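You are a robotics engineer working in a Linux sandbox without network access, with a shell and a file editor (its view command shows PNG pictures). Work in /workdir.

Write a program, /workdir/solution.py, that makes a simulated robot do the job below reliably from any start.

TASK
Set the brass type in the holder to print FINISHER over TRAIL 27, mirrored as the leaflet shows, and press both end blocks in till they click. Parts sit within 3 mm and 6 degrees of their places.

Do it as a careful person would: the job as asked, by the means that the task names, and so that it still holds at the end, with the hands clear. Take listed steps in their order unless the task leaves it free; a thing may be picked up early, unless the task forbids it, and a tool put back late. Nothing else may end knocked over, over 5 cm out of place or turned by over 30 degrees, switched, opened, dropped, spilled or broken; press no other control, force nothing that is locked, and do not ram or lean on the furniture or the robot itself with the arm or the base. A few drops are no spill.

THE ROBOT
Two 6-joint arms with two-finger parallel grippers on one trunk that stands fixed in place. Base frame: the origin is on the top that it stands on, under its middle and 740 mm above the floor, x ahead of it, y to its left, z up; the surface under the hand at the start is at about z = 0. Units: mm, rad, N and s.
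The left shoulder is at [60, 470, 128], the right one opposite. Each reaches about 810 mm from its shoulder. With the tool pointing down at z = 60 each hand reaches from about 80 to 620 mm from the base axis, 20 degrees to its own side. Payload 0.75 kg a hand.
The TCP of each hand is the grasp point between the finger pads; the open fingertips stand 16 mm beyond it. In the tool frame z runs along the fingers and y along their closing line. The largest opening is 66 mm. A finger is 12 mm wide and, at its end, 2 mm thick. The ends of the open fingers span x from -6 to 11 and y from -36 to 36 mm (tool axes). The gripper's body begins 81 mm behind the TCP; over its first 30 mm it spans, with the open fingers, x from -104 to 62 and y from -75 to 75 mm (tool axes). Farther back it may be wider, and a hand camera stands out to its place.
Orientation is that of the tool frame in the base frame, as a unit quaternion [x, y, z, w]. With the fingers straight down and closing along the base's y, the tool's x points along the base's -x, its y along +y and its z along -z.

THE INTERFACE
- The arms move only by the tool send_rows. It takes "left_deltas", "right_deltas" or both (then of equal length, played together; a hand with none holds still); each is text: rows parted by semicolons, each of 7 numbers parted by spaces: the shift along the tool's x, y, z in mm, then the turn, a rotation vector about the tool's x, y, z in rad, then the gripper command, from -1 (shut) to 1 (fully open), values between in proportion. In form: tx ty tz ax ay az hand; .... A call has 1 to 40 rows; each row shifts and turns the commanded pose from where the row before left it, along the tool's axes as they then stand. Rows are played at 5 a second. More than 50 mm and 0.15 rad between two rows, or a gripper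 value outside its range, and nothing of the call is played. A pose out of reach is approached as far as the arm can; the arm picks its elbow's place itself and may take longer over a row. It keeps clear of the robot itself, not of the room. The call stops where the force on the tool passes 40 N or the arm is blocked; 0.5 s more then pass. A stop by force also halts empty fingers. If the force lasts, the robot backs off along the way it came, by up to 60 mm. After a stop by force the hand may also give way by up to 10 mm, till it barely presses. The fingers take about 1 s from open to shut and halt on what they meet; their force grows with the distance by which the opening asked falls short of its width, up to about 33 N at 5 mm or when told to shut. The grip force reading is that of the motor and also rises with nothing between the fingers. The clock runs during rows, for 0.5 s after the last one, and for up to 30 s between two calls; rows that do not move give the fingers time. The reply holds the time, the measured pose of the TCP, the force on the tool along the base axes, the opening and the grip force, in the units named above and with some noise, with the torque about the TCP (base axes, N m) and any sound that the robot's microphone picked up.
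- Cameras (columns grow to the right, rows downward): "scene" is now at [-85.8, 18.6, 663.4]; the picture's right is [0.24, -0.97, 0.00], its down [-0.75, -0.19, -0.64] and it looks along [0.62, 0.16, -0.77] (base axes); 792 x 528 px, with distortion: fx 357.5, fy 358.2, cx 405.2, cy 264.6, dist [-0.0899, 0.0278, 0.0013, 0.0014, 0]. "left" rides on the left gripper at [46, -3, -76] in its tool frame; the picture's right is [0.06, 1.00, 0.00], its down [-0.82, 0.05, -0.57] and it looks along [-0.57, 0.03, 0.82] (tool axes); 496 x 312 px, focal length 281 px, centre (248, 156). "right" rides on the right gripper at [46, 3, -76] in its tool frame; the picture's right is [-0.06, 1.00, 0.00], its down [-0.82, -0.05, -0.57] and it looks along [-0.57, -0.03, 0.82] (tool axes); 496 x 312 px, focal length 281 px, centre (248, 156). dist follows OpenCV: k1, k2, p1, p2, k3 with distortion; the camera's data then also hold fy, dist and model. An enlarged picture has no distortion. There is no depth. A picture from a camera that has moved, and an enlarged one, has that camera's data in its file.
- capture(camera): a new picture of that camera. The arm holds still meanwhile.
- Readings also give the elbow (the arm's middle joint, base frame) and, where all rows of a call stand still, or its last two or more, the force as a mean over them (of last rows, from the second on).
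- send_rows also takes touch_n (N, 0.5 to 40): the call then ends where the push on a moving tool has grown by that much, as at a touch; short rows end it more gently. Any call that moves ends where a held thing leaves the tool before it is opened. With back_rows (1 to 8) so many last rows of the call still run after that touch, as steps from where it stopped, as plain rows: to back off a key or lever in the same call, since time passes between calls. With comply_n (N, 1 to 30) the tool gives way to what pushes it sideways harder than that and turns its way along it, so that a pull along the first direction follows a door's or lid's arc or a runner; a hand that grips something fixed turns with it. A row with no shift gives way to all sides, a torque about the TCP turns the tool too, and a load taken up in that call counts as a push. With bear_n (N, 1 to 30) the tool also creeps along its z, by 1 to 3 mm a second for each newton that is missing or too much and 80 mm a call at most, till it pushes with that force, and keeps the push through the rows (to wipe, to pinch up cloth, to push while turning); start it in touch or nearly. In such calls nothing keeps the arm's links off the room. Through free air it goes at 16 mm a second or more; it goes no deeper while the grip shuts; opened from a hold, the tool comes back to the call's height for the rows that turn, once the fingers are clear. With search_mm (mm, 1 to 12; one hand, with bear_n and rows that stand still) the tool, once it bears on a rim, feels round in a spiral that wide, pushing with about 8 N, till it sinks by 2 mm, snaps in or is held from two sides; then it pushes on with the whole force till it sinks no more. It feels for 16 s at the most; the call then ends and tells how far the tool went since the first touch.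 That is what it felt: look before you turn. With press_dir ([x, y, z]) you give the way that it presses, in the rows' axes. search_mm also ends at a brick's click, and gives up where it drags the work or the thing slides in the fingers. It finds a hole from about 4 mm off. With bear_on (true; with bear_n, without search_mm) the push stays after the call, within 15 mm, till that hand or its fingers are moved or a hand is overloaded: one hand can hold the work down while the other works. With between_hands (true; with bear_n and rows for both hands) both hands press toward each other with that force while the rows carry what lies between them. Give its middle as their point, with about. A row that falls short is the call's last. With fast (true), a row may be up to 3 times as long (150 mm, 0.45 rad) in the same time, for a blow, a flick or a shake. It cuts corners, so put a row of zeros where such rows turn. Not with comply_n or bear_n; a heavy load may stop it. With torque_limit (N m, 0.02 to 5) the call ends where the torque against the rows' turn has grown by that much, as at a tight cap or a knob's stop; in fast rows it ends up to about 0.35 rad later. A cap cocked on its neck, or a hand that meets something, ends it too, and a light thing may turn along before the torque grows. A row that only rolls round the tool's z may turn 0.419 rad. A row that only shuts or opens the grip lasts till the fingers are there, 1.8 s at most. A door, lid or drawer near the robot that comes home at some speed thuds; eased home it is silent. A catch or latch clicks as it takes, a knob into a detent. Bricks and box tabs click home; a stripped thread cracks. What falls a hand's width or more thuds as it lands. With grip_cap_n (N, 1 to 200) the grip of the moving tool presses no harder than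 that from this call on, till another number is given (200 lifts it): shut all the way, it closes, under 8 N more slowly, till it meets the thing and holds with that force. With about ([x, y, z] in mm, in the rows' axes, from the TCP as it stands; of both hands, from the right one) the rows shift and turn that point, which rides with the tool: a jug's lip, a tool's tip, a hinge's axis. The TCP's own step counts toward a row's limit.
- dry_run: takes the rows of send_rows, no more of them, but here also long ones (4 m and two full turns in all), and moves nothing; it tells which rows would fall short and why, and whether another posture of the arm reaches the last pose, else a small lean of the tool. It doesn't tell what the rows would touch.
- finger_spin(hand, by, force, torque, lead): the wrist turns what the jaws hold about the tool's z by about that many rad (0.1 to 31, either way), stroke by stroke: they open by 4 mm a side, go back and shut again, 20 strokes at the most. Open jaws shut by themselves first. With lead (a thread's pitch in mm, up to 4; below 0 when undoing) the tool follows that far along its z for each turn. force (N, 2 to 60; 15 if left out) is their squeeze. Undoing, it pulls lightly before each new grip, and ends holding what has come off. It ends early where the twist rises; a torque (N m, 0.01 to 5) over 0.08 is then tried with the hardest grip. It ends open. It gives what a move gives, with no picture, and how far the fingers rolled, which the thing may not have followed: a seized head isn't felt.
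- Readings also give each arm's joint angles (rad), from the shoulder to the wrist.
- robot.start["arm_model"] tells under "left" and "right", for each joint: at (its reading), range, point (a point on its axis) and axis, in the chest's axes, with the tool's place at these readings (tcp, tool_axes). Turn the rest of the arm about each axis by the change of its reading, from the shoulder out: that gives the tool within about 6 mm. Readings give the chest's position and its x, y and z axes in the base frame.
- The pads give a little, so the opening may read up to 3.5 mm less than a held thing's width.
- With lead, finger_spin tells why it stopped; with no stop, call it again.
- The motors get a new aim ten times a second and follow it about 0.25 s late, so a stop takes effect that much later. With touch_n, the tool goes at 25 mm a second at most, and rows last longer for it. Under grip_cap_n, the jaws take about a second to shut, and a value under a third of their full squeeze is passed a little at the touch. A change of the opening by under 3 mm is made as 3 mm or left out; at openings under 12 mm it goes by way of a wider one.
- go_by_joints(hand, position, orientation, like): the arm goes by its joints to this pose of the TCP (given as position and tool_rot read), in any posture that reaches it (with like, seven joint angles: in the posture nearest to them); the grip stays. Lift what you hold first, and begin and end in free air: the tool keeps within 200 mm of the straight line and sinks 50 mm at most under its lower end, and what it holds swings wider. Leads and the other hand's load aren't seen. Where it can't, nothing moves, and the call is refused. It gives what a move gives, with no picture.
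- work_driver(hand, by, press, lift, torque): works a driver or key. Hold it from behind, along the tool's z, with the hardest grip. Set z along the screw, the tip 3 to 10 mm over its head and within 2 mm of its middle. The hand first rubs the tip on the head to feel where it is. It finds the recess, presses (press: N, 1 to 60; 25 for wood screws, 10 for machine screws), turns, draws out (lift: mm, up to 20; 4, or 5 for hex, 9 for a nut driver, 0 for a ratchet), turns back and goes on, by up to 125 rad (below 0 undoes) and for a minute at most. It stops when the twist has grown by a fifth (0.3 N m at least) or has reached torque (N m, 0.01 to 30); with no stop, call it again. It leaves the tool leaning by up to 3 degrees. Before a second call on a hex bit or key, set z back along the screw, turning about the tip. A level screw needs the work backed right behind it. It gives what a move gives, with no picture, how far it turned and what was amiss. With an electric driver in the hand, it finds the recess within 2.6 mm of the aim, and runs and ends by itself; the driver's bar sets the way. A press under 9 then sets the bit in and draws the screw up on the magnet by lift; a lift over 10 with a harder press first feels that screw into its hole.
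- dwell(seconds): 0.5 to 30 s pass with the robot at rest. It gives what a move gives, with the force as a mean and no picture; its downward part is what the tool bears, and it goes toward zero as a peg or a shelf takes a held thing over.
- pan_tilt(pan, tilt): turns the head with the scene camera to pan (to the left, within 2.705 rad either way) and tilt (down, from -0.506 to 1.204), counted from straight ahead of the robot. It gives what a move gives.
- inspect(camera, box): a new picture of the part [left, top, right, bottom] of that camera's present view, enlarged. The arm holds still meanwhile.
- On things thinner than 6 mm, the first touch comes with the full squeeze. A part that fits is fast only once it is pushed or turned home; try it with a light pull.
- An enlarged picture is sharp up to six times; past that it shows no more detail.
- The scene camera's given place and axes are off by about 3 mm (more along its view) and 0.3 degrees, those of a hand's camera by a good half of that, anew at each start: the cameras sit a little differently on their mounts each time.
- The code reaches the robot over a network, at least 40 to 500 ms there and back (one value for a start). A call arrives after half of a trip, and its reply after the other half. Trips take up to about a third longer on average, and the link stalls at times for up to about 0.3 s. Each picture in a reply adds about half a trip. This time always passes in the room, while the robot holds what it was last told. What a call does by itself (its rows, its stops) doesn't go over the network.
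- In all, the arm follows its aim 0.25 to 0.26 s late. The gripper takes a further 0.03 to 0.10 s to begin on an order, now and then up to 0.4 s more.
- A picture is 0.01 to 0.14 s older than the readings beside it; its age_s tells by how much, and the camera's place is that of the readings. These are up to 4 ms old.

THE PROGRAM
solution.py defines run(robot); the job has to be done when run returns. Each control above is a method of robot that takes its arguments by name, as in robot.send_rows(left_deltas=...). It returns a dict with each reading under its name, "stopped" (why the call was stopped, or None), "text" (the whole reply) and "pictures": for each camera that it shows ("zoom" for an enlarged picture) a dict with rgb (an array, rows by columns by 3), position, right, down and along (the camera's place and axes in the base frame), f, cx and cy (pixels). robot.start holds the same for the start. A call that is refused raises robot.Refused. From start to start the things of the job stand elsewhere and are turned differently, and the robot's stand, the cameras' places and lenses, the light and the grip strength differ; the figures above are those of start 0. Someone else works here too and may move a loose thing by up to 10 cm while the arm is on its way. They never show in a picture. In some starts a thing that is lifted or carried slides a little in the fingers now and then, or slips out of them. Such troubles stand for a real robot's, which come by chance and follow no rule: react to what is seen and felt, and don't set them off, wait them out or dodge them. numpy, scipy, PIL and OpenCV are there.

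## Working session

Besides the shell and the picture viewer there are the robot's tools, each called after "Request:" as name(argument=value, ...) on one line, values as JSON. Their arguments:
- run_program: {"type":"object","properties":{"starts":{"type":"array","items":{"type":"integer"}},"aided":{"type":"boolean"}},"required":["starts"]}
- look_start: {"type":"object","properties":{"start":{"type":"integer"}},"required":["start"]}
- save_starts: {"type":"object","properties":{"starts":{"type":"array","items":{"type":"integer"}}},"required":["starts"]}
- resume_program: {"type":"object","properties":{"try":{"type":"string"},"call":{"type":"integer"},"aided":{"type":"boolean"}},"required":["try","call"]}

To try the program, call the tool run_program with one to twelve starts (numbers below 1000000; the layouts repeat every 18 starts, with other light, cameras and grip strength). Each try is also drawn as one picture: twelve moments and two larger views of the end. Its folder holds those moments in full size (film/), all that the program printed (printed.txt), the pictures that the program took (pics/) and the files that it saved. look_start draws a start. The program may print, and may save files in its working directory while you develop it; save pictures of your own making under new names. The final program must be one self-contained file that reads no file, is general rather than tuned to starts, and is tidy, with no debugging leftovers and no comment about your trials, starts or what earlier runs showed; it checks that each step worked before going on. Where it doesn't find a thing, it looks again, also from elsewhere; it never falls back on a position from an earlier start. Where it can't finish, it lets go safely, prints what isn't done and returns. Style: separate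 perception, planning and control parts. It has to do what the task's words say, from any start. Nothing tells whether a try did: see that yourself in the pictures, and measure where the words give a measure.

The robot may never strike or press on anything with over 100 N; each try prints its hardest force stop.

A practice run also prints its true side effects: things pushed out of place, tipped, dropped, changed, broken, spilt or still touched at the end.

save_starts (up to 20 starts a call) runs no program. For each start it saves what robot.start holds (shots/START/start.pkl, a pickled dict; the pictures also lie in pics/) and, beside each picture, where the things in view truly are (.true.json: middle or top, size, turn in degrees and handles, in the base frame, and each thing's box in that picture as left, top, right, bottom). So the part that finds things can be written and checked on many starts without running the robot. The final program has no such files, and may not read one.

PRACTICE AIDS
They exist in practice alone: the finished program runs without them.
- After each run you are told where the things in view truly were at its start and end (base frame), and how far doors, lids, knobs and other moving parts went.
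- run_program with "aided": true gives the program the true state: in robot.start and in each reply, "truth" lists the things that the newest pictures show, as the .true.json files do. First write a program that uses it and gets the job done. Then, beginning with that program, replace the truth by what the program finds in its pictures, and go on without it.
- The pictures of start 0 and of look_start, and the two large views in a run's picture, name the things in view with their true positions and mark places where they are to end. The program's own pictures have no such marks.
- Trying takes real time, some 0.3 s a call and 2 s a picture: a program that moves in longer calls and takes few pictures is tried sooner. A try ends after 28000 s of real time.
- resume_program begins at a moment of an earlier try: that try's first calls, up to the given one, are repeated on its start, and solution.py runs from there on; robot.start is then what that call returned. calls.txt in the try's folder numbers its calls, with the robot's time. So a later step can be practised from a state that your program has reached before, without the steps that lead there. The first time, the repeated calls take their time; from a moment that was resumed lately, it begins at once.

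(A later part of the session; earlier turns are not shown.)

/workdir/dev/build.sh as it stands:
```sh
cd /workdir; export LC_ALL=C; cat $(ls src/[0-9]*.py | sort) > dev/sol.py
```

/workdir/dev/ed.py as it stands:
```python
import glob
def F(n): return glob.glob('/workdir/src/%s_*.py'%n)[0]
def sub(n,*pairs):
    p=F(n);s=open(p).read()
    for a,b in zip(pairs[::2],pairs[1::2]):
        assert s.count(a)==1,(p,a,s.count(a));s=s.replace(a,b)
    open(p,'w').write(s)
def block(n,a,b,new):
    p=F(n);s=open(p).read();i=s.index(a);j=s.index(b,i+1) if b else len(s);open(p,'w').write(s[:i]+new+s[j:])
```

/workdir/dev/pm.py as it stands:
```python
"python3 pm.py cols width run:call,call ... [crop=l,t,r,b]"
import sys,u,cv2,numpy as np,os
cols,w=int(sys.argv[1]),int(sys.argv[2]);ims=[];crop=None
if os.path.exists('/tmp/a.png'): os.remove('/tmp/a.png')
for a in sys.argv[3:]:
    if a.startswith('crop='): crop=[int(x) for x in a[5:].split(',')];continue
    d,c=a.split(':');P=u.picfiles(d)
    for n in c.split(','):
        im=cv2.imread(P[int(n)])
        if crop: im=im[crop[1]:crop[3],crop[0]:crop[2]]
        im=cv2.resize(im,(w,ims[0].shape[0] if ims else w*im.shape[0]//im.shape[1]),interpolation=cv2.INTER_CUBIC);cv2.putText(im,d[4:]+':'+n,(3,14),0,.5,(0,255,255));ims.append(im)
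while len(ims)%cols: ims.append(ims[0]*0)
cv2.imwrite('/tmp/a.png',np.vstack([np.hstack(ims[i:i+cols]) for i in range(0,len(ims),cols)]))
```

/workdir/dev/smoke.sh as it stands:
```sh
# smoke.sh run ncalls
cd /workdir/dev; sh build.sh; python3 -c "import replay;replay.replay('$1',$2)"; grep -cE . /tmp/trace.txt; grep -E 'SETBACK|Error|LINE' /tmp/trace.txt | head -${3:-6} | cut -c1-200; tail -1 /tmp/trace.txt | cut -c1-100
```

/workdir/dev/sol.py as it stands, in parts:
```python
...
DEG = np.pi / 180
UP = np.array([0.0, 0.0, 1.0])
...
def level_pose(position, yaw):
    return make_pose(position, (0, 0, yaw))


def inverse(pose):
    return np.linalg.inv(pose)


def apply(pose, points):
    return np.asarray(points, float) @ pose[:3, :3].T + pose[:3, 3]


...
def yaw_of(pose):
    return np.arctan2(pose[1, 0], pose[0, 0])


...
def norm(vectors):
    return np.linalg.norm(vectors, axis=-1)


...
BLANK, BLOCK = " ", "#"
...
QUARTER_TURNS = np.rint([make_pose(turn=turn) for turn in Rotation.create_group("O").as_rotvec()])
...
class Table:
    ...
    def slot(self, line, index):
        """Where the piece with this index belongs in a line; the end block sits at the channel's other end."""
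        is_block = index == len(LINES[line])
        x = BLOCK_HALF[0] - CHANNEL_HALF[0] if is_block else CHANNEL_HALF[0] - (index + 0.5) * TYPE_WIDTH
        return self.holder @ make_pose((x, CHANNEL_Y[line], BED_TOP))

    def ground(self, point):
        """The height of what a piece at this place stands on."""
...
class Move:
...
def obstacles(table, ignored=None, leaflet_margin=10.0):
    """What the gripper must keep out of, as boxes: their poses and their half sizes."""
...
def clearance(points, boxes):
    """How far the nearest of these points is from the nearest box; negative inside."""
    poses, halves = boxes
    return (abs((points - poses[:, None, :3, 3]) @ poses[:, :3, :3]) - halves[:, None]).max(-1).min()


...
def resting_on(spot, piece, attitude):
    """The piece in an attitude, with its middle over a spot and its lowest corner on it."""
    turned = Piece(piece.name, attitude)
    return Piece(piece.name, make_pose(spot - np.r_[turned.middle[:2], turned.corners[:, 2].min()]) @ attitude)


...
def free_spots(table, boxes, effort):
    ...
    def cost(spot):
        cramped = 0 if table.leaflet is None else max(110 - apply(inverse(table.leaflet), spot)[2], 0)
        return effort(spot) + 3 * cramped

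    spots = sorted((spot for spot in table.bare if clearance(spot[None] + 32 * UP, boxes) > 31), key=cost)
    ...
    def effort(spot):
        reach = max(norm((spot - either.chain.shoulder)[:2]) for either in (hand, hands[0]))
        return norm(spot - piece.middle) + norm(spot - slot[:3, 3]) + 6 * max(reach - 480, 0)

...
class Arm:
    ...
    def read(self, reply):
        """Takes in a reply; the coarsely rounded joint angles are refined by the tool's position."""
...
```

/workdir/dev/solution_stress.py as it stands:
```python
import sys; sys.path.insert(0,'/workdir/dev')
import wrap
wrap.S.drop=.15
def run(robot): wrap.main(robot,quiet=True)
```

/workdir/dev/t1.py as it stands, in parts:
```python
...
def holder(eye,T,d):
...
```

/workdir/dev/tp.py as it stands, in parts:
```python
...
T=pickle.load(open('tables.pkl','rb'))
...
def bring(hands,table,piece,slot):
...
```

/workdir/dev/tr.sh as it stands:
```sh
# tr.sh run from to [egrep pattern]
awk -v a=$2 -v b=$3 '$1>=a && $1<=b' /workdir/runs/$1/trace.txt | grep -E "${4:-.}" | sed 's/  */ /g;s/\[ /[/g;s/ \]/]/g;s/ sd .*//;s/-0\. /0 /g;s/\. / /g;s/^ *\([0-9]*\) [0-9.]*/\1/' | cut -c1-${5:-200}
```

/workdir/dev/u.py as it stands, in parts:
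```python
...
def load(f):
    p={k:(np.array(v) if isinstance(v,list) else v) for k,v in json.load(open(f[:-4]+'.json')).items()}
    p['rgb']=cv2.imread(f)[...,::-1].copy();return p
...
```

```bash
cd /workdir/dev && cat > tq.py <<'E'
from tp import *
import copy
np.set_printoptions(precision=0,suppress=True)
rng=np.random.default_rng(int(sys.argv[1]));lying=int(sys.argv[2]);C=collections.Counter();t0=time.time()
while time.time()-t0<500:
    n=rng.integers(18);table,hands=T[n];table=copy.deepcopy(table);p=table.loose[rng.integers(20)]
    a=rng.uniform(0,6.3);pos=p.pose[:3,3]+rng.uniform(30,100)*np.array([np.cos(a),np.sin(a),0]);pos[2]=table.ground(pos)
    att=level_pose((0,0,0),yaw_of(p.pose)+rng.uniform(-.6,.6))
    if lying: att=level_pose((0,0,0),rng.uniform(0,6.3))@QUARTER_TURNS[rng.integers(24)]
    p.pose=resting_on(pos,p,att).pose
    if any(norm(o.middle-p.middle)<26 for o in table.loose if o is not p) or len({table.ground(c) for c in p.corners})>1 or pos[2]>7: continue
    if clearance(p.corners+UP*13,obstacles(table,p,0))<0 or min(norm((pos-h.chain.shoulder)[:2]) for h in hands)<70: continue
    o=bring(hands,table,p,table.slot(0,8 if p.name==BLOCK else 0));C[o]+=1
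    if o[-1] in '!R?': print(n,repr(p.name),pos,att[2,:3],o,'foot %.0f pole %.0f leaf %s near %.0f'%(min(norm((pos-h.chain.shoulder)[:2]) for h in hands),norm(pos[:2]),apply(inverse(table.leaflet),pos)[::2],min(norm((q.middle-pos)[:2]) for q in table.loose if q is not p)),flush=True)
print(C)
E
python3 tq.py 1 0 > /tmp/q0 & python3 tq.py 2 1 > /tmp/q1; wait; cat /tmp/q0 /tmp/q1
```

```text
4 '5' [138. 483.   0.] [-0.  0.  1.] ! foot 79 pole 503 leaf [-405.  337.] near 119
6 'N' [133. 362.   0.] [-0.  0.  1.] ! foot 130 pole 386 leaf [-158.  395.] near 86
8 'N' [159. 468.   0.] [0. 0. 1.] ! foot 99 pole 494 leaf [-295.  289.] near 80
15 '5' [175. 455.   0.] [-0.  0.  1.] ! foot 115 pole 488 leaf [-327.  354.] near 78
16 '#' [69. 30.  0.] [0. 0. 1.] ! foot 440 pole 75 leaf [ 23. 285.] near 83
6 'T' [163. 400.   0.] [0. 0. 1.] ! foot 125 pole 432 leaf [-196.  369.] near 57
4 'I' [170. 441.   0.] [0. 0. 1.] ! foot 113 pole 473 leaf [-363.  309.] near 46
4 '5' [180. 504.   0.] [-0.  0.  1.] ! foot 125 pole 535 leaf [-425.  299.] near 102
8 '5' [181. 460.   0.] [0. 0. 1.] ! foot 122 pole 495 leaf [-288.  269.] near 73
8 'N' [165. 466.   0.] [0. 0. 1.] ! foot 105 pole 495 leaf [-294.  283.] near 73
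Counter({'l': 350, 'rl': 237, 'll': 88, '!': 10})
8 '5' [163. 516.   0.] [1. 0. 0.] ! foot 113 pole 541 leaf [-343.  285.] near 122
8 'N' [165. 456.   0.] [ 0. -1.  0.] ! foot 106 pole 485 leaf [-283.  283.] near 75
8 'H' [316. 474.   6.] [1. 0. 0.] ! foot 256 pole 570 leaf [-301.  152.] near 26
Counter({'ll': 99, 'lll': 91, 'rrl': 49, 'rl': 44, 'l': 25, 'rll': 16, 'rrrl': 7, '!': 3, 'rlll': 2, 'llll': 2, 'lrrl': 1})
```

```bash
cd /workdir/dev && python3 - <<'E'
import glob,re
for f in sorted(glob.glob('../runs/01[79]*/trace.txt')+glob.glob('../runs/02*/trace.txt')):
    L=open(f).read().split('\n');take=None;pend=None
    for l in L:
        if ' TAKE ' in l:
            if pend: print(f.split('/')[2],pend,'=>',re.sub(r'\s+',' ',l[17:l.index(' up')]));pend=None
            take=re.sub(r'\s+',' ',l[:l.index(' up')])
        if 'not where it was' in l and 'a piece' not in l: pend=take
E
```

```text
017_start10  270 514.9 TAKE left 'E' [120.7 19.7 10.5] => left 'E' [80.7 52.3 10.5]
017_start10  540 1012.4 TAKE left '#' [193.3 266.7 10. ] => left '#' [305.7 129.7 30. ]
019_start14  79 152.6 TAKE left 'I' [198.7 2.3 10.5] => right 'I' [ 371.6 -116. 16.5]
019_start15  85 128.6 TAKE left 'N' [238.9 410.6 16.5] => left 'N' [238.9 410.6 16.5]
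019_start15  111 177.5 TAKE left 'N' [238.9 410.6 16.5] => left 'N' [238.9 410.6 16.5]
019_start15  144 238.9 TAKE left 'N' [238.9 410.6 16.5] => left 'N' [238.9 410.6 16.5]
019_start15  172 294.1 TAKE left 'N' [238.9 410.6 16.5] => left 'N' [238.9 410.6 16.5]
019_start15  203 352.0 TAKE left 'N' [238.9 410.6 16.5] => left 'N' [238.9 410.6 16.5]
019_start15  235 411.3 TAKE left 'N' [238.9 410.6 16.5] => left 'N' [238.9 410.6 16.5]
019_start15  262 466.8 TAKE left 'N' [238.9 410.6 16.5] => left 'N' [238.9 410.6 16.5]
019_start15  291 522.4 TAKE left 'N' [238.9 410.6 16.5] => left 'N' [238.9 410.6 16.5]
019_start15  320 577.5 TAKE left 'N' [238.9 410.6 16.5] => left 'N' [238.9 410.6 16.5]
019_start15  347 630.5 TAKE left 'N' [238.9 410.6 16.5] => left 'N' [238.9 410.6 16.5]
019_start15  375 684.8 TAKE left 'N' [238.9 410.6 16.5] => left 'N' [238.9 410.6 16.5]
019_start15  402 738.3 TAKE left 'N' [238.9 410.6 16.5] => left 'N' [238.9 410.6 16.5]
019_start15  429 792.0 TAKE left 'N' [238.9 410.6 16.5] => left 'N' [238.9 410.6 16.5]
019_start15  458 846.9 TAKE left 'N' [238.9 410.6 16.5] => left 'N' [238.9 410.6 16.5]
019_start15  485 899.7 TAKE left 'N' [238.9 410.6 16.5] => left 'N' [238.9 410.6 16.5]
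019_start15  512 953.6 TAKE left 'N' [238.9 410.6 16.5] => left 'N' [238.9 410.6 16.5]
020_start1  274 548.0 TAKE right 'I' [ 365.6 -155.2 16.5] => right 'I' [ 373.8 -126.1 16.5]
020_start16  373 608.3 TAKE left 'I' [140.7 101.1 10.5] => left 'I' [103.5 141.3 10.5]
021_start16  531 892.9 TAKE left 'I' [263.6 8.8 30.5] => right 'I' [263.6 8.8 30.5]
021_start16  613 1034.4 TAKE left 'N' [263.5 -6.6 30.5] => right 'N' [263.5 -6.6 30.5]
021_start3  364 590.8 TAKE left 'I' [199.2 0.1 10.5] => left 'I' [370.6 426.8 16.5]
```

```bash
cd /workdir/dev && python3 - <<'E'
from ed import *
sub('6','''        cramped = 0 if table.leaflet is None else max(110 - apply(inverse(table.leaflet), spot)[2], 0)
        return effort(spot) + 3 * cramped
''','''        from_leaflet = np.inf if table.leaflet is None else apply(inverse(table.leaflet), spot)[2]
        return effort(spot) + 3 * max(110 - from_leaflet, 160 - norm(spot), 0)
''')
E
cp solution_stress.py ../solution.py; sh smoke.sh 019_start9 100
```

```text
121
 100    0.0   grip 0.0 w 18.9 f 32.8
```

Request:
run_program(starts=[34,22,24,33,23,32])

```text
start 34: the program ran to its end; ended at 2154 s after 1125 calls; force stops 0; side effects: none; picture: runs/023_start34/film.png
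truly, at the start (base frame, mm): letter f type middle [141.0, -179.0, 18.0], turned -110.0 degrees; letter i type middle [210.0, 292.0, 18.0], turned -85.0 degrees; letter n type middle [164.0, 243.0, 18.0], turned -85.0 degrees; letter i type middle [78.0, -204.0, 18.0], turned -110.0 degrees; letter s type middle [172.0, -238.0, 18.0], turned -110.0 degrees; letter h type middle [263.0, 251.0, 18.0], turned -85.0 degrees; letter e type middle [110.0, -263.0, 18.0], turned -110.0 degrees; letter r type middle [217.0, 202.0, 18.0], turned -85.0 degrees; letter t type middle [167.0, 198.0, 18.0], turned -85.0 degrees; letter r type middle [188.0, -196.0, 18.0], turned -110.0 degrees; letter a type middle [259.0, 296.0, 18.0], turned -85.0 degrees; letter i type middle [63.0, -246.0, 18.0], turned -110.0 degrees; letter l type middle [213.0, 247.0, 18.0], turned -85.0 degrees; blank space type middle [125.0, -221.0, 17.0], turned -110.0 degrees; figure two type middle [267.0, 206.0, 18.0], turned -85.0 degrees; figure seven type middle [94.0, -162.0, 18.0], turned -110.0 degrees
truly, at the end (base frame, mm): letter f type middle [257.0, -43.0, 34.0], turned -90.0 degrees; letter i type middle [257.0, 2.0, 34.0], turned -90.0 degrees; letter n type middle [257.0, -13.0, 34.0], turned -90.0 degrees; letter i type middle [257.0, -28.0, 34.0], turned -90.0 degrees; letter s type middle [257.0, 17.0, 34.0], turned -90.0 degrees; letter h type middle [257.0, 32.0, 34.0], turned -90.0 degrees; letter e type middle [257.0, 47.0, 34.0], turned -90.0 degrees; letter r type middle [257.0, 63.0, 34.0], turned -90.0 degrees; letter t type middle [203.0, -43.0, 34.0], turned -90.0 degrees; letter r type middle [203.0, -28.0, 34.0], turned -90.0 degrees; letter a type middle [203.0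, -13.0, 34.0], turned -90.0 degrees; letter i type middle [203.0, 2.0, 34.0], turned -90.0 degrees; letter l type middle [203.0, 17.0, 34.0], turned -90.0 degrees; blank space type middle [203.0, 32.0, 33.0], turned -90.0 degrees; figure two type middle [203.0, 47.0, 34.0], turned -90.0 degrees; figure seven type middle [203.0, 63.0, 34.0], turned -90.0 degrees
Both lines are set and both end blocks h

start 22: the program ran to its end; ended at 1378 s after 860 calls; force stops 0; side effects: none; picture: runs/023_start22/film.png
truly, at the start (base frame, mm): letter f type middle [341.0, 4.0, 18.0], turned -88.0 degrees; letter i type middle [263.0, 446.0, 18.0], turned -84.0 degrees; letter n type middle [218.0, 396.0, 18.0], turned -84.0 degrees; letter i type middle [292.0, -43.0, 18.0], turned -88.0 degrees; letter s type middle [392.0, -40.0, 18.0], turned -88.0 degrees; letter h type middle [318.0, 407.0, 18.0], turned -84.0 degrees; letter e type middle [343.0, -86.0, 18.0], turned -88.0 degrees; letter r type middle [273.0, 357.0, 18.0], turned -84.0 degrees; letter t type middle [223.0, 351.0, 18.0], turned -84.0 degrees; letter r type middle [391.0, 5.0, 18.0], turned -88.0 degrees; letter a type middle [313.0, 452.0, 18.0], turned -84.0 degrees; letter i type middle [293.0, -88.0, 18.0], turned -88.0 degrees; letter l type middle [268.0, 402.0, 18.0], turned -84.0 degrees; blank space type middle [342.0, -41.0, 17.0], turned -88.0 degrees; figure two type middle [323.0, 363.0, 18.0], turned -84.0 degrees; figure seven type middle [291.0, 2.0, 18.0], turned -88.0 degrees
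truly, at the end (base frame, mm): letter f type middle [407.0, 107.0, 34.0], turned -90.0 degrees; letter i type middle [353.0, 152.0, 34.0], turned -90.0 degrees; letter n type middle [407.0, 137.0, 34.0], turned -90.0 degrees; letter i type middle [407.0, 122.0, 34.0], turned -90.0 degrees; letter s type middle [407.0, 167.0, 34.0], turned -90.0 degrees; letter h type middle [407.0, 182.0, 34.0], turned -90.0 degrees; letter e type middle [407.0, 197.0, 34.0], turned -90.0 degrees; letter r type middle [407.0, 212.0, 34.0], turned -90.0 degrees; letter t type middle [353.0, 107.0, 34.0], turned -90.0 degrees; letter r type middle [353.0, 122.0, 34.0], turned -90.0 degrees; letter a type middle [353.0, 137.0, 34.0], turned -90.0 degrees; letter i type middle [407.0, 152.0, 34.0], turned -90.0 degrees; letter l type middle [353.0, 167.0, 34.0], turned -90.0 degrees; blank space type middle [353.0, 182.0, 33.0], turned -90.0 degrees; figure two type middle [353.0, 197.0, 34.0], turned -90.0 degrees; figure seven type middle [353.0, 212.0, 34.0], turned -90.0 degrees
Both lines are set and both end blocks h

start 24: the program ran to its end; ended at 1452 s after 889 calls; force stops 0; side effects: none; picture: runs/023_start24/film.png
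truly, at the start (base frame, mm): letter f type middle [365.0, -34.0, 18.0], turned -82.0 degrees; letter i type middle [273.0, 452.0, 18.0], turned -91.0 degrees; letter n type middle [222.0, 408.0, 18.0], turned -91.0 degrees; letter i type middle [322.0, -86.0, 18.0], turned -82.0 degrees; letter s type middle [421.0, -72.0, 18.0], turned -82.0 degrees; letter h type middle [322.0, 406.0, 18.0], turned -91.0 degrees; letter e type middle [378.0, -124.0, 18.0], turned -82.0 degrees; letter r type middle [272.0, 362.0, 18.0], turned -91.0 degrees; letter t type middle [222.0, 363.0, 18.0], turned -91.0 degrees; letter r type middle [415.0, -28.0, 18.0], turned -82.0 degrees; letter a type middle [323.0, 451.0, 18.0], turned -91.0 degrees; letter i type middle [328.0, -131.0, 18.0], turned -82.0 degrees; letter l type middle [272.0, 407.0, 18.0], turned -91.0 degrees; blank space type middle [372.0, -79.0, 17.0], turned -82.0 degrees; figure two type middle [322.0, 361.0, 18.0], turned -91.0 degrees; figure seven type middle [316.0, -41.0, 18.0], turned -82.0 degrees
truly, at the end (base frame, mm): letter f type middle [407.0, 107.0, 34.0], turned -90.0 degrees; letter i type middle [353.0, 152.0, 34.0], turned -90.0 degrees; letter n type middle [407.0, 137.0, 34.0], turned -90.0 degrees; letter i type middle [407.0, 122.0, 34.0], turned -90.0 degrees; letter s type middle [407.0, 167.0, 34.0], turned -90.0 degrees; letter h type middle [407.0, 182.0, 34.0], turned -90.0 degrees; letter e type middle [407.0, 197.0, 34.0], turned -90.0 degrees; letter r type middle [407.0, 212.0, 34.0], turned -90.0 degrees; letter t type middle [353.0, 107.0, 34.0], turned -90.0 degrees; letter r type middle [353.0, 122.0, 34.0], turned -90.0 degrees; letter a type middle [353.0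, 137.0, 34.0], turned -90.0 degrees; letter i type middle [407.0, 152.0, 34.0], turned -90.0 degrees; letter l type middle [353.0, 167.0, 34.0], turned -90.0 degrees; blank space type middle [353.0, 182.0, 33.0], turned -90.0 degrees; figure two type middle [353.0, 197.0, 34.0], turned -90.0 degrees; figure seven type middle [353.0, 212.0, 34.0], turned -90.0 degrees
Both lines are set and both end blocks h

start 33: the program ran to its end; ended at 1604 s after 959 calls; force stops 0; side effects: none; picture: runs/023_start33/film.png
truly, at the start (base frame, mm): letter f type middle [292.0, -57.0, 18.0], turned -57.0 degrees; letter i type middle [277.0, 468.0, 18.0], turned -75.0 degrees; letter n type middle [240.0, 412.0, 18.0], turned -75.0 degrees; letter i type middle [275.0, -122.0, 18.0], turned -57.0 degrees; letter s type middle [359.0, -68.0, 18.0], turned -57.0 degrees; letter h type middle [337.0, 438.0, 18.0], turned -75.0 degrees; letter e type middle [342.0, -133.0, 18.0], turned -57.0 degrees; letter r type middle [300.0, 382.0, 18.0], turned -75.0 degrees; letter t type middle [252.0, 368.0, 18.0], turned -75.0 degrees; letter r type middle [334.0, -30.0, 18.0], turned -57.0 degrees; letter a type middle [325.0, 481.0, 18.0], turned -75.0 degrees; letter i type middle [300.0, -160.0, 18.0], turned -57.0 degrees; letter l type middle [288.0, 425.0, 18.0], turned -75.0 degrees; blank space type middle [317.0, -95.0, 17.0], turned -57.0 degrees; figure two type middle [348.0, 395.0, 18.0], turned -75.0 degrees; figure seven type middle [251.0, -85.0, 18.0], turned -57.0 degrees
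truly, at the end (base frame, mm): letter f type middle [407.0, 107.0, 34.0], turned -90.0 degrees; letter i type middle [353.0, 152.0, 34.0], turned -90.0 degrees; letter n type middle [407.0, 137.0, 34.0], turned 90.0 degrees; letter i type middle [407.0, 122.0, 34.0], turned -90.0 degrees; letter s type middle [407.0, 167.0, 34.0], turned -90.0 degrees; letter h type middle [407.0, 182.0, 34.0], turned -90.0 degrees; letter e type middle [407.0, 197.0, 34.0], turned -90.0 degrees; letter r type middle [407.0, 212.0, 34.0], turned -90.0 degrees; letter t type middle [353.0, 107.0, 34.0], turned -90.0 degrees; letter r type middle [353.0, 122.0, 34.0], turned -90.0 degrees; letter a type middle [353.0, 137.0, 34.0], turned -90.0 degrees; letter i type middle [407.0, 152.0, 34.0], turned -90.0 degrees; letter l type middle [353.0, 167.0, 34.0], turned -90.0 degrees; blank space type middle [353.0, 182.0, 33.0], turned -90.0 degrees; figure two type middle [353.0, 197.0, 34.0], turned -90.0 degrees; figure seven type middle [353.0, 212.0, 34.0], turned -90.0 degrees
Both lines are set and both end blocks h

start 23: the program ran to its end; ended at 2022 s after 1231 calls; force stops 0; side effects: none; picture: runs/023_start23/film.png
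truly, at the start (base frame, mm): letter f type middle [182.0, -102.0, 18.0], turned -108.0 degrees; letter i type middle [338.0, 368.0, 18.0], turned -80.0 degrees; letter n type middle [296.0, 315.0, 18.0], turned -80.0 degrees; letter i type middle [120.0, -129.0, 18.0], turned -108.0 degrees; letter s type middle [215.0, -160.0, 18.0], turned -108.0 degrees; letter h type middle [394.0, 332.0, 18.0], turned -80.0 degrees; letter e type middle [154.0, -188.0, 18.0], turned -108.0 degrees; letter r type middle [353.0, 279.0, 18.0], turned -80.0 degrees; letter t type middle [303.0, 271.0, 18.0], turned -80.0 degrees; letter r type middle [229.0, -117.0, 18.0], turned -108.0 degrees; letter a type middle [387.0, 376.0, 18.0], turned -80.0 degrees; letter i type middle [106.0, -172.0, 18.0], turned -108.0 degrees; letter l type middle [345.0, 324.0, 18.0], turned -80.0 degrees; blank space type middle [168.0, -145.0, 17.0], turned -108.0 degrees; figure two type middle [402.0, 288.0, 18.0], turned -80.0 degrees; figure seven type middle [134.0, -87.0, 18.0], turned -108.0 degrees
truly, at the end (base frame, mm): letter f type middle [307.0, 7.0, 34.0], turned -90.0 degrees; letter i type middle [253.0, 52.0, 34.0], turned -90.0 degrees; letter n type middle [307.0, 37.0, 34.0], turned -90.0 degrees; letter i type middle [307.0, 22.0, 34.0], turned -90.0 degrees; letter s type middle [307.0, 67.0, 34.0], turned -90.0 degrees; letter h type middle [307.0, 82.0, 34.0], turned -90.0 degrees; letter e type middle [307.0, 97.0, 34.0], turned -90.0 degrees; letter r type middle [307.0, 112.0, 34.0], turned -90.0 degrees; letter t type middle [253.0, 7.0, 34.0], turned -90.0 degrees; letter r type middle [253.0, 22.0, 34.0], turned -90.0 degrees; letter a type middle [253.0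, 37.0, 34.0], turned -90.0 degrees; letter i type middle [307.0, 52.0, 34.0], turned -90.0 degrees; letter l type middle [253.0, 67.0, 34.0], turned -90.0 degrees; blank space type middle [253.0, 82.0, 33.0], turned -90.0 degrees; figure two type middle [253.0, 97.0, 34.0], turned -90.0 degrees; figure seven type middle [253.0, 112.0, 34.0], turned -90.0 degrees
Both lines are set and both end blocks h

start 32: the program ran to its end; ended at 2172 s after 1100 calls; force stops 0; side effects: none; picture: runs/023_start32/film.png
truly, at the start (base frame, mm): letter f type middle [455.0, -64.0, 18.0], turned -118.0 degrees; letter i type middle [305.0, 437.0, 18.0], turned -68.0 degrees; letter n type middle [275.0, 377.0, 18.0], turned -68.0 degrees; letter i type middle [390.0, -81.0, 18.0], turned -118.0 degrees; letter s type middle [478.0, -127.0, 18.0], turned -118.0 degrees; letter h type middle [368.0, 414.0, 18.0], turned -68.0 degrees; letter e type middle [413.0, -144.0, 18.0], turned -118.0 degrees; letter r type middle [338.0, 353.0, 18.0], turned -68.0 degrees; letter t type middle [292.0, 335.0, 18.0], turned -68.0 degrees; letter r type middle [499.0, -88.0, 18.0], turned -118.0 degrees; letter a type middle [351.0, 456.0, 18.0], turned -68.0 degrees; letter i type middle [369.0, -121.0, 18.0], turned -118.0 degrees; letter l type middle [321.0, 395.0, 18.0], turned -68.0 degrees; blank space type middle [434.0, -104.0, 17.0], turned -118.0 degrees; figure two type middle [385.0, 372.0, 18.0], turned -68.0 degrees; figure seven type middle [411.0, -41.0, 18.0], turned -118.0 degrees
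truly, at the end (base frame, mm): letter f type middle [407.0, 107.0, 34.0], turned -90.0 degrees; letter i type middle [353.0, 152.0, 34.0], turned -90.0 degrees; letter n type middle [407.0, 137.0, 34.0], turned -90.0 degrees; letter i type middle [407.0, 122.0, 34.0], turned -90.0 degrees; letter s type middle [407.0, 167.0, 34.0], turned -90.0 degrees; letter h type middle [407.0, 182.0, 34.0], turned -90.0 degrees; letter e type middle [407.0, 197.0, 34.0], turned -90.0 degrees; letter r type middle [407.0, 212.0, 34.0], turned -90.0 degrees; letter t type middle [353.0, 107.0, 34.0], turned -90.0 degrees; letter r type middle [353.0, 122.0, 34.0], turned -90.0 degrees; letter a type middle [353.0, 137.0, 34.0], turned -90.0 degrees; letter i type middle [407.0, 152.0, 34.0], turned 90.0 degrees; letter l type middle [353.0, 167.0, 34.0], turned -90.0 degrees; blank space type middle [353.0, 182.0, 33.0], turned -90.0 degrees; figure two type middle [353.0, 197.0, 34.0], turned -90.0 degrees; figure seven type middle [353.0, 212.0, 34.0], turned -90.0 degrees
Both lines are set and both end blocks h
```

```bash
cd /workdir/dev && for s in 34 22 24 33 23 32; do echo "== $s"; python3 ev.py 023_start$s | cut -c1-200; done; grep -c "out of reach" ../runs/023*/trace.txt; sh tr.sh 021_start3 505 526 'CIRCLE|loc' 60
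```

```text
== 34
rF>120,-80,0 p-0/-0; 
33 the F is not where it was: 64:v4 0.41 
75 there is no free way for the hand: 105:st F@134,-83,10 lF>set p-10/-10; 
151 the I is not where it was: 177:v5 0.76 I@335,8,10 u0,0,1 lI>set p0/0; 
187 slip I: 215:st I@335,5,10 lI>set p0/0; 
220 the I is not where it was: 245:v5 0.39 264:v4 0.58 _@347,-72,6 u0,-0.1,1 r?>290,-220,17 p-36/30; 301:v5 0.68 ?@281,-228,12 u0,-1,0 r?>336,-0,3 p41/-30; 343:v5 0.39 
355 there is no free way for the hand: 378:st I@332,-3,10 lI>set p-10/-10; 
388 slip I: 412:st I@333,-3,10 lI>set p-10/-10; 
507 slip S: 534:st S@117,-44,10 lS>set p-0/0; 
543 slip S: 570:st S@119,-45,10 lS>set p-0/0; 
943 slip #: 969:v5 1.03 #@133,6,7 u1,0,0 l#>240,390,9 p1/-0; 1006:v5 1.00 #@237,381,8 u-1,0,0 l#>180,377,3 p-39/30; 1040:v3 1.08 #@180,378,10 u0,0,1 l#>300,380,0 p10/10;
== 22
lF>set p-0/0; 
65 slip N: 89:st N@274,292,10 lN>set p0/0; 
165 slip S: 186:st S@316,-22,16 lS>set p-10/-10; 
323 slip R: 344:st R@388,23,16 lR>set p-10/-10; 
373 slip A: 394:st A@314,455,16 lA>set p-0/0; 
440 slip L: 461:st L@272,405,16 lL>set p-0/0; 
470 slip L: 491:v5 1.18 ?@290,345,13 u1,0,0 l?>280,284,3 p-41/30; 
500 slip ?: 524:v4 1.02 ?@269,265,6 u-1,0,0 l?>280,224,3 p-43/30; 561:st L@282,224,10 lL>set p-0/0; 
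572 slip L: 603:st L@310,209,10 lL>set p-0/0; 
651 slip 2: 672:v5 1.03 ?@342,320,9 u0,-1,0 l?>284,260,3 p-40/30; 710:st 2@289,261,10 l2>set p0/0; 
764 slip #: 785:v5 0.92 #@410,235,30 u0,0,1 l#>280,180,0 p0/-0; l#>set p0/0;
== 24
rF>240,-0,0 p0/-0; 
26 slip F: 52:v5 0.85 ?@272,19,10 u0,1,0 r?>244,-0,3 p-40/30; 95:st F@242,-1,10 lF>set p0/0; 
317 slip E: 343:st E@204,-17,10 lE>set p-0/0; 
395 slip T: 417:st T@222,363,16 lT>set p-0/0; 
451 slip R: 472:st R@414,-27,16 rR>240,-0,0 p10/10; 
481 slip R: 502:st R@414,-27,16 rR>240,-0,0 p10/10; 
532 slip R: 554:v5 1.06 ?@245,164,6 u1,0,0 l?>260,176,3 p-40/30; 611:st R@260,174,10 lR>set p0/0; 
678 slip L: 700:st L@274,409,16 lL>set p-0/0; 
835 slip #: 859:v5 1.17 #@167,26,10 u0,0,1 l#>set p0/0;
== 33
lF>set p-10/-10; 
99 slip N: 121:v5 1.11 ?@381,313,9 u0,1,0 l?>436,340,3 p41/-30; 162:st N@437,340,10 lN>set p-0/0; 
316 slip E: 340:v5 0.96 ?@380,135,30 u0,-1,0 l?>284,120,3 p-42/30; 380:st E@286,121,10 lE>set p-0/0; 
430 slip T: 451:v5 1.08 ?@323,220,16 u-1,0,0 l?>280,210,8 p0/-0; 486:v5 1.14 ?@278,198,6 u-1,0,0 l?>280,184,3 p-41/30; 547:st T@282,187,10 lT>set p0/0; 
555 slip T: 601:st T@283,185,10 lT>set p0/0; 
803 slip 7: 828:st 7@297,154,10 l7>set p-0/0; 
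836 slip 7: 857:st 7@302,160,10 l7>set p-0/0; 
865 slip 7: 886:st 7@299,162,10 l7>set p-0/0;
== 23
rF>160,0,0 p-0/-0; 
129 slip I: 154:st I@107,-174,16 rI>160,0,0 p-0/-0; 
180 slip I: 208:st I@161,-2,10 lI>set p-0/0; 
219 slip I: 248:st I@182,9,10 lI>set p-0/0; 
298 slip S: 326:st S@176,6,10 lS>set p-0/0; 
444 slip T: 468:v5 1.09 ?@254,27,35 u0.7,0.5,0.5 l?>180,20,0 p-28/20; 512:st T@180,21,10 lT>set p-0/0; 
656 slip _: 683:v5 1.10 ?@168,-30,6 u-1,0,0 planT1.9s l?>173,127,8 p-1/-0; 726:v5 1.12 ?@180,120,6 u-1,0,0 l?>180,150,8 p-0/-0; 767:v5 1.15 ?@179,139,5 u1,0,0 l?>180,130,8 p-1/-0; 807:v5 1.15 ?@180,12
920 slip 2: 943:st 2@392,278,16 l2>set p-0/0; 
974 slip 7: 998:st 7@142,-84,16 l7>set p-10/-10; 
1013 slip 7: 1038:v5 0.94 ?@205,3,12 u0,-0.8,0.6 l?>180,160,0 p-27/30; 1100:st 7@178,159,10 l7>set p-0/0; 
1129 slip #: 1151:v5 0.99 #@308,130,30 u0,0,1 l#>180,60,0 p0/-0; l#>set p0/0;
== 32
rF>220,-0,0 p10/10; 
148 slip I: 173:v4 0.66 _@200,4,10 u0,0,1 planT1.7s r?>213,7,14 p-40/30; 214:v4 1.05 ?@219,3,6 u1,0,0 l?>280,64,3 p42/-30; 254:st I@282,63,10 lI>set p0/0; 
359 slip E: 389:st E@185,-1,10 lE>set p0/0; 
438 slip T: 460:v5 1.13 ?@348,120,32 u0.9,0,-0.5 l?>280,190,8 p-0/30; 505:v4 1.22 ?@280,182,6 u1,0,0 l?>280,196,3 p-42/30; 569:st T@281,194,10 lT>set p-0/0; 
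663 slip I: 684:st I@300,442,16 lI>set p-0/0; 
734 slip _: 762:v4 0.75 _@265,-37,10 u0,0,1 l_>set p-10/-10; 
774 slip _: 807:v4 0.75 _@264,-37,10 u0,0,1 l_>set p-10/-10; 
839 slip 2: 863:st 2@380,377,16 l2>set p0/0; 
873 slip 2: 896:st 2@378,378,16 l2>set p0/0; 
945 slip 7: 971:v5 0.91 ?@214,-22,7 u-1,0,0 r?>160,-36,3 p-41/30; 1018:st 7@159,-35,10 l7>set p-0/0;
../runs/023_start22/trace.txt:0
../runs/023_start23/trace.txt:0
../runs/023_start24/trace.txt:0
../runs/023_start32/trace.txt:0
../runs/023_start33/trace.txt:0
../runs/023_start34/trace.txt:0
513 loc n56 s1.00 [0 -0.1 0.1 -0.1 -0.1 -0.]
513 CIRCLE left [272.5 72.3 14.]
515 loc n83 s1.00 [-0.5 0.3 -0.1 0.1 0.1 0.1]
518 loc n91 s0.98 [-0.1 0.1 0.2 0 0 -0.1]
521 loc n201 s0.92 [-0.4 0.4 -0.1 -0.1 0 0.1]
524 loc n238 s1.00 [0.2 -0.4 0.4 -0.1 -0.1 -0.1]
```

```bash
cd /workdir/dev && sh tr.sh 023_start34 24 106 'TAKE|PUT|SETB|confirm|held|CIRC|FALL|STAND|SURVEY|touch|glide|grip' 190 | head -70
```

```text
24 glide r [130.9 -172.4 68.] miss [-0.9 -0.4 -0.6 0.1 -0.2 -0.2] F10
25 held [-2.1 -0.1 6.4 -1.5] n98 s1.00
25 PUT_DOWN right 
26 glide r [122.2 -80.1 68.] miss [0.3 1 1.4 0 0.1 0.2] F16
27 held [-2.1 -0.1 6.4 -1.6] n98 s0.98
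28 glide r [122.2 -80.1 25.3] miss [0.6 0.6 1.1 -0.1 0.2 0.3] F6
29 held [-2.1 -0.1 6.3 -1.6] n98 s0.98
30 touch r [122.2 -80.1 17.3] miss [-0.5 1.1 0.7 -0.2 -0.2 0.5] F4
31 grip 31.0 w 31.0 f 0.1
32 glide r [123.4 -80.3 68.] miss [-0.6 -0.2 -0.8 0.1 0 -0.2] F9
33 confirm 'F' None s0.61 l0.31
33 SETBACK the F is not where it was
34 glide r [299.9 -470.1 200.] miss [1 0.5 -0.9 0 0.3 -0.3] F14
40 confirm 'F' None s0.49 l0.51
41 confirm 'F' None s0.56 l0.53
42 confirm 'F' None s0.50 l0.53
43 SURVEY [230.3 19.6] leaf [442.1 111.1 119.2] trays 2 bare 219 strays [] 19 '2'(266,206,-85) 'H'(262,250,-85) 'A'(258,295,-85) 'R'(216,201,-85) 'L'(212,246,-85) 'I'(209,291,-85) 'T'(166,19
44 glide l [200.9 263.4 120.] miss [-0.6 0.1 -0.8 0.1 -0.1 -0.2] F11
46 glide l [200.9 263.4 90.] miss [-0.1 -0.8 -0.4 -0.1 0.1 -0.] F5
48 glide l [98.1 253.2 160.] miss [-0.4 0.5 -0.6 0 -0.2 0.4] F9
50 glide l [299.9 539.9 200.] miss [-1.2 0.9 0.8 0 -0.1 0.2] F12
51 CIRCLE right [131.3 -72.6 14.]
52 glide r [119.4 -3.6 78.] miss [-0.1 1.3 -1.1 -0.1 0 -0.1] F20
55 glide r [150 -160 81.5] miss [0.8 -0.7 -0.6 -0.1 0.2 -0.1] F14
56 glide r [73.9 -112.5 78.] miss [-0.8 0.7 -0.3 -0.1 -0.2 -0.] F13
59 glide r [171.3 -130 78.] miss [-0.5 -0.4 -0.5 0.2 -0.2 0.2] F14
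62 glide r [188.8 -32.6 78.] miss [0.7 0.4 -0.3 0 0.1 0.4] F20
64 FALLEN 4 0.41 None
66 glide r [299.9 -470.1 200.] miss [2.1 0 -0.4 -0.1 0 0.8] F13
68 glide l [125.9 95.7 160.] miss [0 -0.4 0.3 0 0.2 0.1] F16
70 glide l [215.5 314.3 160.] miss [1.3 -0.2 0.9 0 0.4 -0.] F11
72 glide l [328.6 201.2 160.] miss [0.5 -1.1 0 0 0.1 0.2] F15
74 glide l [276.6 431.7 160.] miss [1.9 0.1 0.7 -0.4 0 0.4] F12
75 SETBACK there is no free way for the hand
76 glide l [299.9 539.9 200.] miss [0.7 -0.2 0.6 -0.1 -0.4 0.1] F12
88 SURVEY [230.3 19.6] leaf [442.1 109.9 119.2] trays 2 bare 220 strays [] 19 '2'(266,206,-85) 'H'(262,250,-85) 'A'(258,295,-85) 'R'(216,201,-85) 'L'(212,246,-85) 'I'(209,291,-85) 'T'(166,19
89 glide l [98.1 253.2 160.] miss [-0.3 0.4 -0.1 0 0 -0.2] F11
91 glide l [299.9 539.9 200.] miss [-1.2 1.5 -0.3 -0.1 0 0.] F12
92 CIRCLE right [131 -72.8 14.]
93 glide r [119 -3.8 78.] miss [-0.4 0 -0.7 0.1 0.1 0.1] F20
96 glide r [225 -80 78.7] miss [0.5 -1.2 0.1 0.2 0.2 0.1] F18
97 glide r [73.6 -112.8 78.] miss [-0.2 0.2 -0.5 -0.2 0.1 0.1] F10
100 glide r [171 -130.2 78.] miss [-1.3 0.3 0.6 0 0.1 0.2] F13
103 glide r [188.5 -32.8 78.] miss [-1.3 -0.2 -0.3 0 -0.1 -0.1] F20
105 confirm 'F' None s0.49 l-0.15
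105 confirm 'F' None s0.64 l-0.20
105 confirm 'F' None s0.57 l-0.07
105 confirm 'F' None s0.51 l-0.17
105 STANDING F [133.7 -82.7 10.5] -90
```

```bash
cd /workdir/dev && python3 pm.py 4 330 023_start34:29,33,42,54,58,61,64,104; grep -E "^ +(2[4-9]|3[0-3]|5[0-9]|6[0-4]) .*loc" ../runs/023_start34/trace.txt | cut -c1-140
```

```text
  25   36.0     loc n92 s0.49 [-4.6  2.7  0.9 -0.3  0.3 -0.3] sd [1.  1.1 0.8 0.7 0.9 0.3]
  27   39.5     loc n26 s0.35 [-0.4  6.8 -0.   0.6 -0.2 -0. ] sd [2.6 1.7 3.  1.1 1.3 0.4]
  29   41.9     loc n18 s0.50 [ 3.6  4.4 -2.2  0.4 -0.3 -0. ] sd [1.7 1.4 2.7 1.2 1.3 0.4]
  33   47.3     loc n21 s0.52 [-0.5  7.5 -0.2  0.7 -0.2 -0.1] sd [2.3 1.7 3.2 1.1 1.3 0.4]
  53   87.2     loc n144 s0.72 [-12.8  11.7  -1.9   2.2  -0.1  -0.4] sd [1.7 1.1 2.2 0.6 1.1 0.3]
  57   97.4     loc n400 s0.75 [-3.9  2.5 -0.8  1.3 -0.4 -0.1] sd [0.8 0.7 1.  0.3 0.3 0.2]
  60  102.6     loc n357 s0.54 [-2.6 -0.2 -0.5 -0.   0.7 -0. ] sd [0.7 0.6 0.8 0.3 0.3 0.2]
  63  107.8     loc n226 s0.75 [-4.8 -1.8 -0.2  0.2 -0.8 -1.2] sd [0.6 0.6 1.3 0.4 0.4 0.2]
```

View /tmp/a.png

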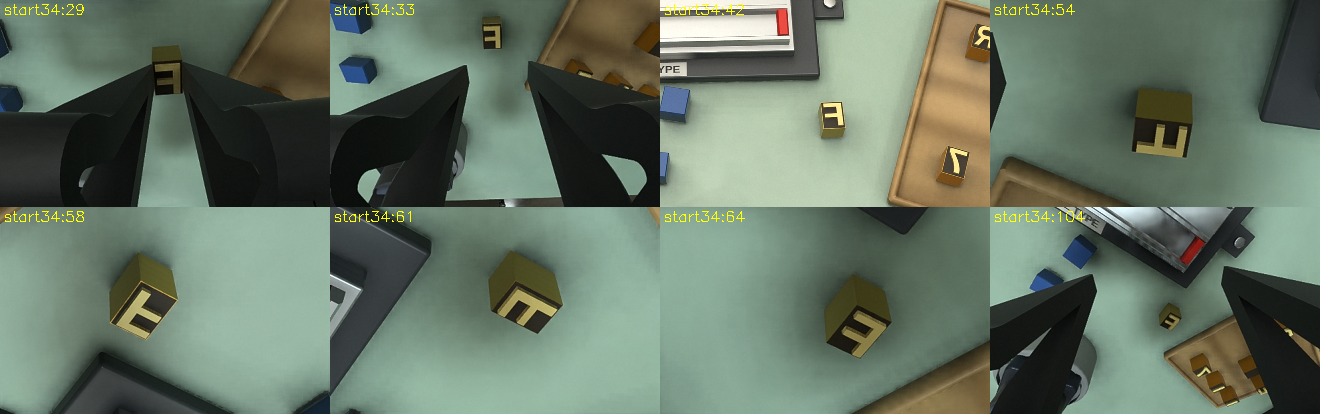

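```bash
cd /workdir/dev && head -32 ../runs/023_start34/trace.txt | cut -c1-150; sed -n 40,70p u.py; python3 - <<'E'
import pickle,u
from sol import *
D=[x for x in pickle.load(open('../runs/023_start34/data.pkl','rb')) if x[0]=='look']
last=None
for x in D:
    t=x[8][1];s=str([(p[:2,3].round(1),round(yaw_of(p)/DEG,1)) for p in t.trays])
    if s!=last and x[2]<400: print(x[2],s)
    last=s
T=pickle.load(open('tables.pkl','rb'))[16][0];print(T.holder[:2,3],[(p[:2,3].round(1),round(yaw_of(p)/DEG,1)) for p in T.trays])
E
```

```text
   1    2.2   jump l [-1.9 -0.1  5.6  0.5  1.7 -0.1]
   3    4.6   jump r [-1.7  0.4  4.7  0.1  1.3  0. ]
  13    4.6 SURVEY [230.3  19.6] leaf [442.1 111.1 119.2] trays 2 bare 222 strays [] 20 '2'(266,206,-85) 'H'(262,250,-85) 'A'(258,295,-85) 'R'(216,201
  14   18.7   glide r [ 123.7 -228.4  120. ] miss [ 0.  -0.8 -0.7  0.1 -0.1  0.2] F12
  15   18.7     loc n341 s0.75 [16.5 -8.7  8.8  0.5 -0.8  2.2] sd [0.8 0.7 1.1 0.4 0.3 0.1]
  16   21.9   glide r [ 123.7 -228.4   90. ] miss [-0.6  0.2 -0.2 -0.1  0.  -0.1] F8
  17   21.9     loc n352 s0.72 [-0.1 -0.5 -0.1 -0.1  0.2  0.3] sd [0.5 0.4 0.8 0.3 0.2 0.1]
  17   21.9 TAKE right 'F' [ 140.9 -179.5   16.5] up [ 0. -0.  1.] -> [120. -80.   0.] up [ 0. -0.  1.] pitch -0/-0 31.0 
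  18   26.8   glide r [ 140.9 -179.5   68. ] miss [ 0.4 -0.5  0.5  0.   0.   0. ] F13
  19   26.8     loc n109 s0.45 [-2.5  1.1  0.6 -0.1  0.  -0. ] sd [0.9 1.  0.7 0.6 0.9 0.2]
  19   26.8     confirm 'F' [-5.3 -8.5 -1.4  0.   0.  -3.5] s0.87 l0.83
  20   30.0   glide r [ 134.7 -171.6   33.6] miss [-0.2  1.4  1.2 -0.2  0.1  0.1] F7
  21   30.0     loc n50 s0.48 [ 1.  -2.  -0.3 -0.1 -0.3  0. ] sd [1.7 0.9 1.5 0.8 0.9 0.4]
  21   30.0     confirm 'F' [ 2.1 -2.7 -2.1  0.  -0.   0.3] s0.88 l0.81
  22   32.5   glide r [ 131.4 -172.5   14.5] miss [-0.5  0.  -0.2 -0.2  0.2  0.1] F7
  23   33.8   grip 0.0 w 14.0 f 33.0
  24   36.0   glide r [ 130.9 -172.4   68. ] miss [-0.9 -0.4 -0.6  0.1 -0.2 -0.2] F10
  25   36.0     held [-2.1 -0.1  6.4 -1.5] n98 s1.00
  25   36.0     loc n92 s0.49 [-4.6  2.7  0.9 -0.3  0.3 -0.3] sd [1.  1.1 0.8 0.7 0.9 0.3]
  25   36.0 PUT_DOWN right 
  26   39.5   glide r [122.2 -80.1  68. ] miss [0.3 1.  1.4 0.  0.1 0.2] F16
  27   39.5     held [-2.1 -0.1  6.4 -1.6] n98 s0.98
  27   39.5     loc n26 s0.35 [-0.4  6.8 -0.   0.6 -0.2 -0. ] sd [2.6 1.7 3.  1.1 1.3 0.4]
  28   41.9   glide r [122.2 -80.1  25.3] miss [ 0.6  0.6  1.1 -0.1  0.2  0.3] F6
  29   41.9     held [-2.1 -0.1  6.3 -1.6] n98 s0.98
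  29   41.9     loc n18 s0.50 [ 3.6  4.4 -2.2  0.4 -0.3 -0. ] sd [1.7 1.4 2.7 1.2 1.3 0.4]
  30   44.2   touch r [122.2 -80.1  17.3] miss [-0.5  1.1  0.7 -0.2 -0.2  0.5] F4
  31   45.3   grip 31.0 w 31.0 f 0.1
  32   47.3   glide r [123.4 -80.3  68. ] miss [-0.6 -0.2 -0.8  0.1 -0.  -0.2] F9
  33   47.3     loc n21 s0.52 [-0.5  7.5 -0.2  0.7 -0.2 -0.1] sd [2.3 1.7 3.2 1.1 1.3 0.4]
  33   47.3     confirm 'F' None s0.61 l0.31
  33   47.3 SETBACK the F is not where it was
    L=[x for x in L if not isinstance(x[2],str)]
    return dict(zip([i+1 for i,x in enumerate(L) if x[0] in('inspect','capture')],F))
def views(d,calls=None):
    "call -> (kw,picture,last readings)"
    st,L=replies(d);P=picfiles(d);last=st;out={}
    for i,(k,kw,r) in enumerate([x for x in L if not isinstance(x[2],str)]):
        if k in('inspect','capture'):
            if calls is None or i+1 in calls:
                p=dict(list(r['pictures'].values())[0]);p['rgb']=cv2.imread(P[i+1])[...,::-1];out[i+1]=(kw,p,last)
        else: last=r
    return out
def draw(v,E,box=None,k=3):
    import sol
    im=cv2.resize(np.clip(v.rgb,0,255).astype(np.uint8)[...,::-1],None,fx=k,fy=k,interpolation=cv2.INTER_CUBIC)
    e,n,t,f=sol.match_edges(v,E,1)
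    for q,ok,tt in zip(v.project(e[:,:3]),f,t):
        q=tuple(int(x) for x in (q+.5)*k);cv2.circle(im,q,1,(0,255,0) if ok else (0,0,255),-1)
        if ok: cv2.line(im,q,tuple(int(x) for x in (tt+.5)*k),(255,0,255))
    if box is None: return im
    if np.ndim(box)==0: c=v.project(E[:,:3]).mean(0).astype(int);box=(c[0]-box,c[1]-box,c[0]+box,c[1]+box)
    im=cv2.copyMakeBorder(im,600,600,600,600,0);return im[600+k*box[1]:600+k*box[3],600+k*box[0]:600+k*box[2]]
def save(ims,cols):
    ims=list(ims)
    while len(ims)%cols: ims.append(ims[0]*0)
    cv2.imwrite('/tmp/a.png',np.vstack([np.hstack(ims[i:i+cols]) for i in range(0,len(ims),cols)]))
15 [(array([211.7, 247.5]), np.float64(94.9)), (array([ 125.6, -221.1]), np.float64(70.2))]
45 [(array([211.7, 247.5]), np.float64(94.9)), (array([ 125.7, -221. ]), np.float64(70.3))]
90 [(array([211.7, 247.5]), np.float64(94.9)), (array([ 125.6, -221. ]), np.float64(70.3))]
166 [(array([211.7, 247.4]), np.float64(94.9)), (array([ 125.7, -220.9]), np.float64(70.3))]
202 [(array([211.7, 247.4]), np.float64(94.9)), (array([ 125.6, -221.2]), np.float64(70.2))]
234 [(array([211.7, 247.5]), np.float64(94.9)), (array([ 125.7, -221. ]), np.float64(70.3))]
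291 [(array([211.7, 247.4]), np.float64(94.9)), (array([ 125.6, -221.1]), np.float64(70.3))]
333 [(array([211.7, 247.5]), np.float64(94.9)), (array([ 125.6, -221.1]), np.float64(70.2))]
[235.84  22.18] [(array([217.7, 250. ]), np.float64(94.7)), (array([ 129.8, -219.3]), np.float64(69.9))]
```

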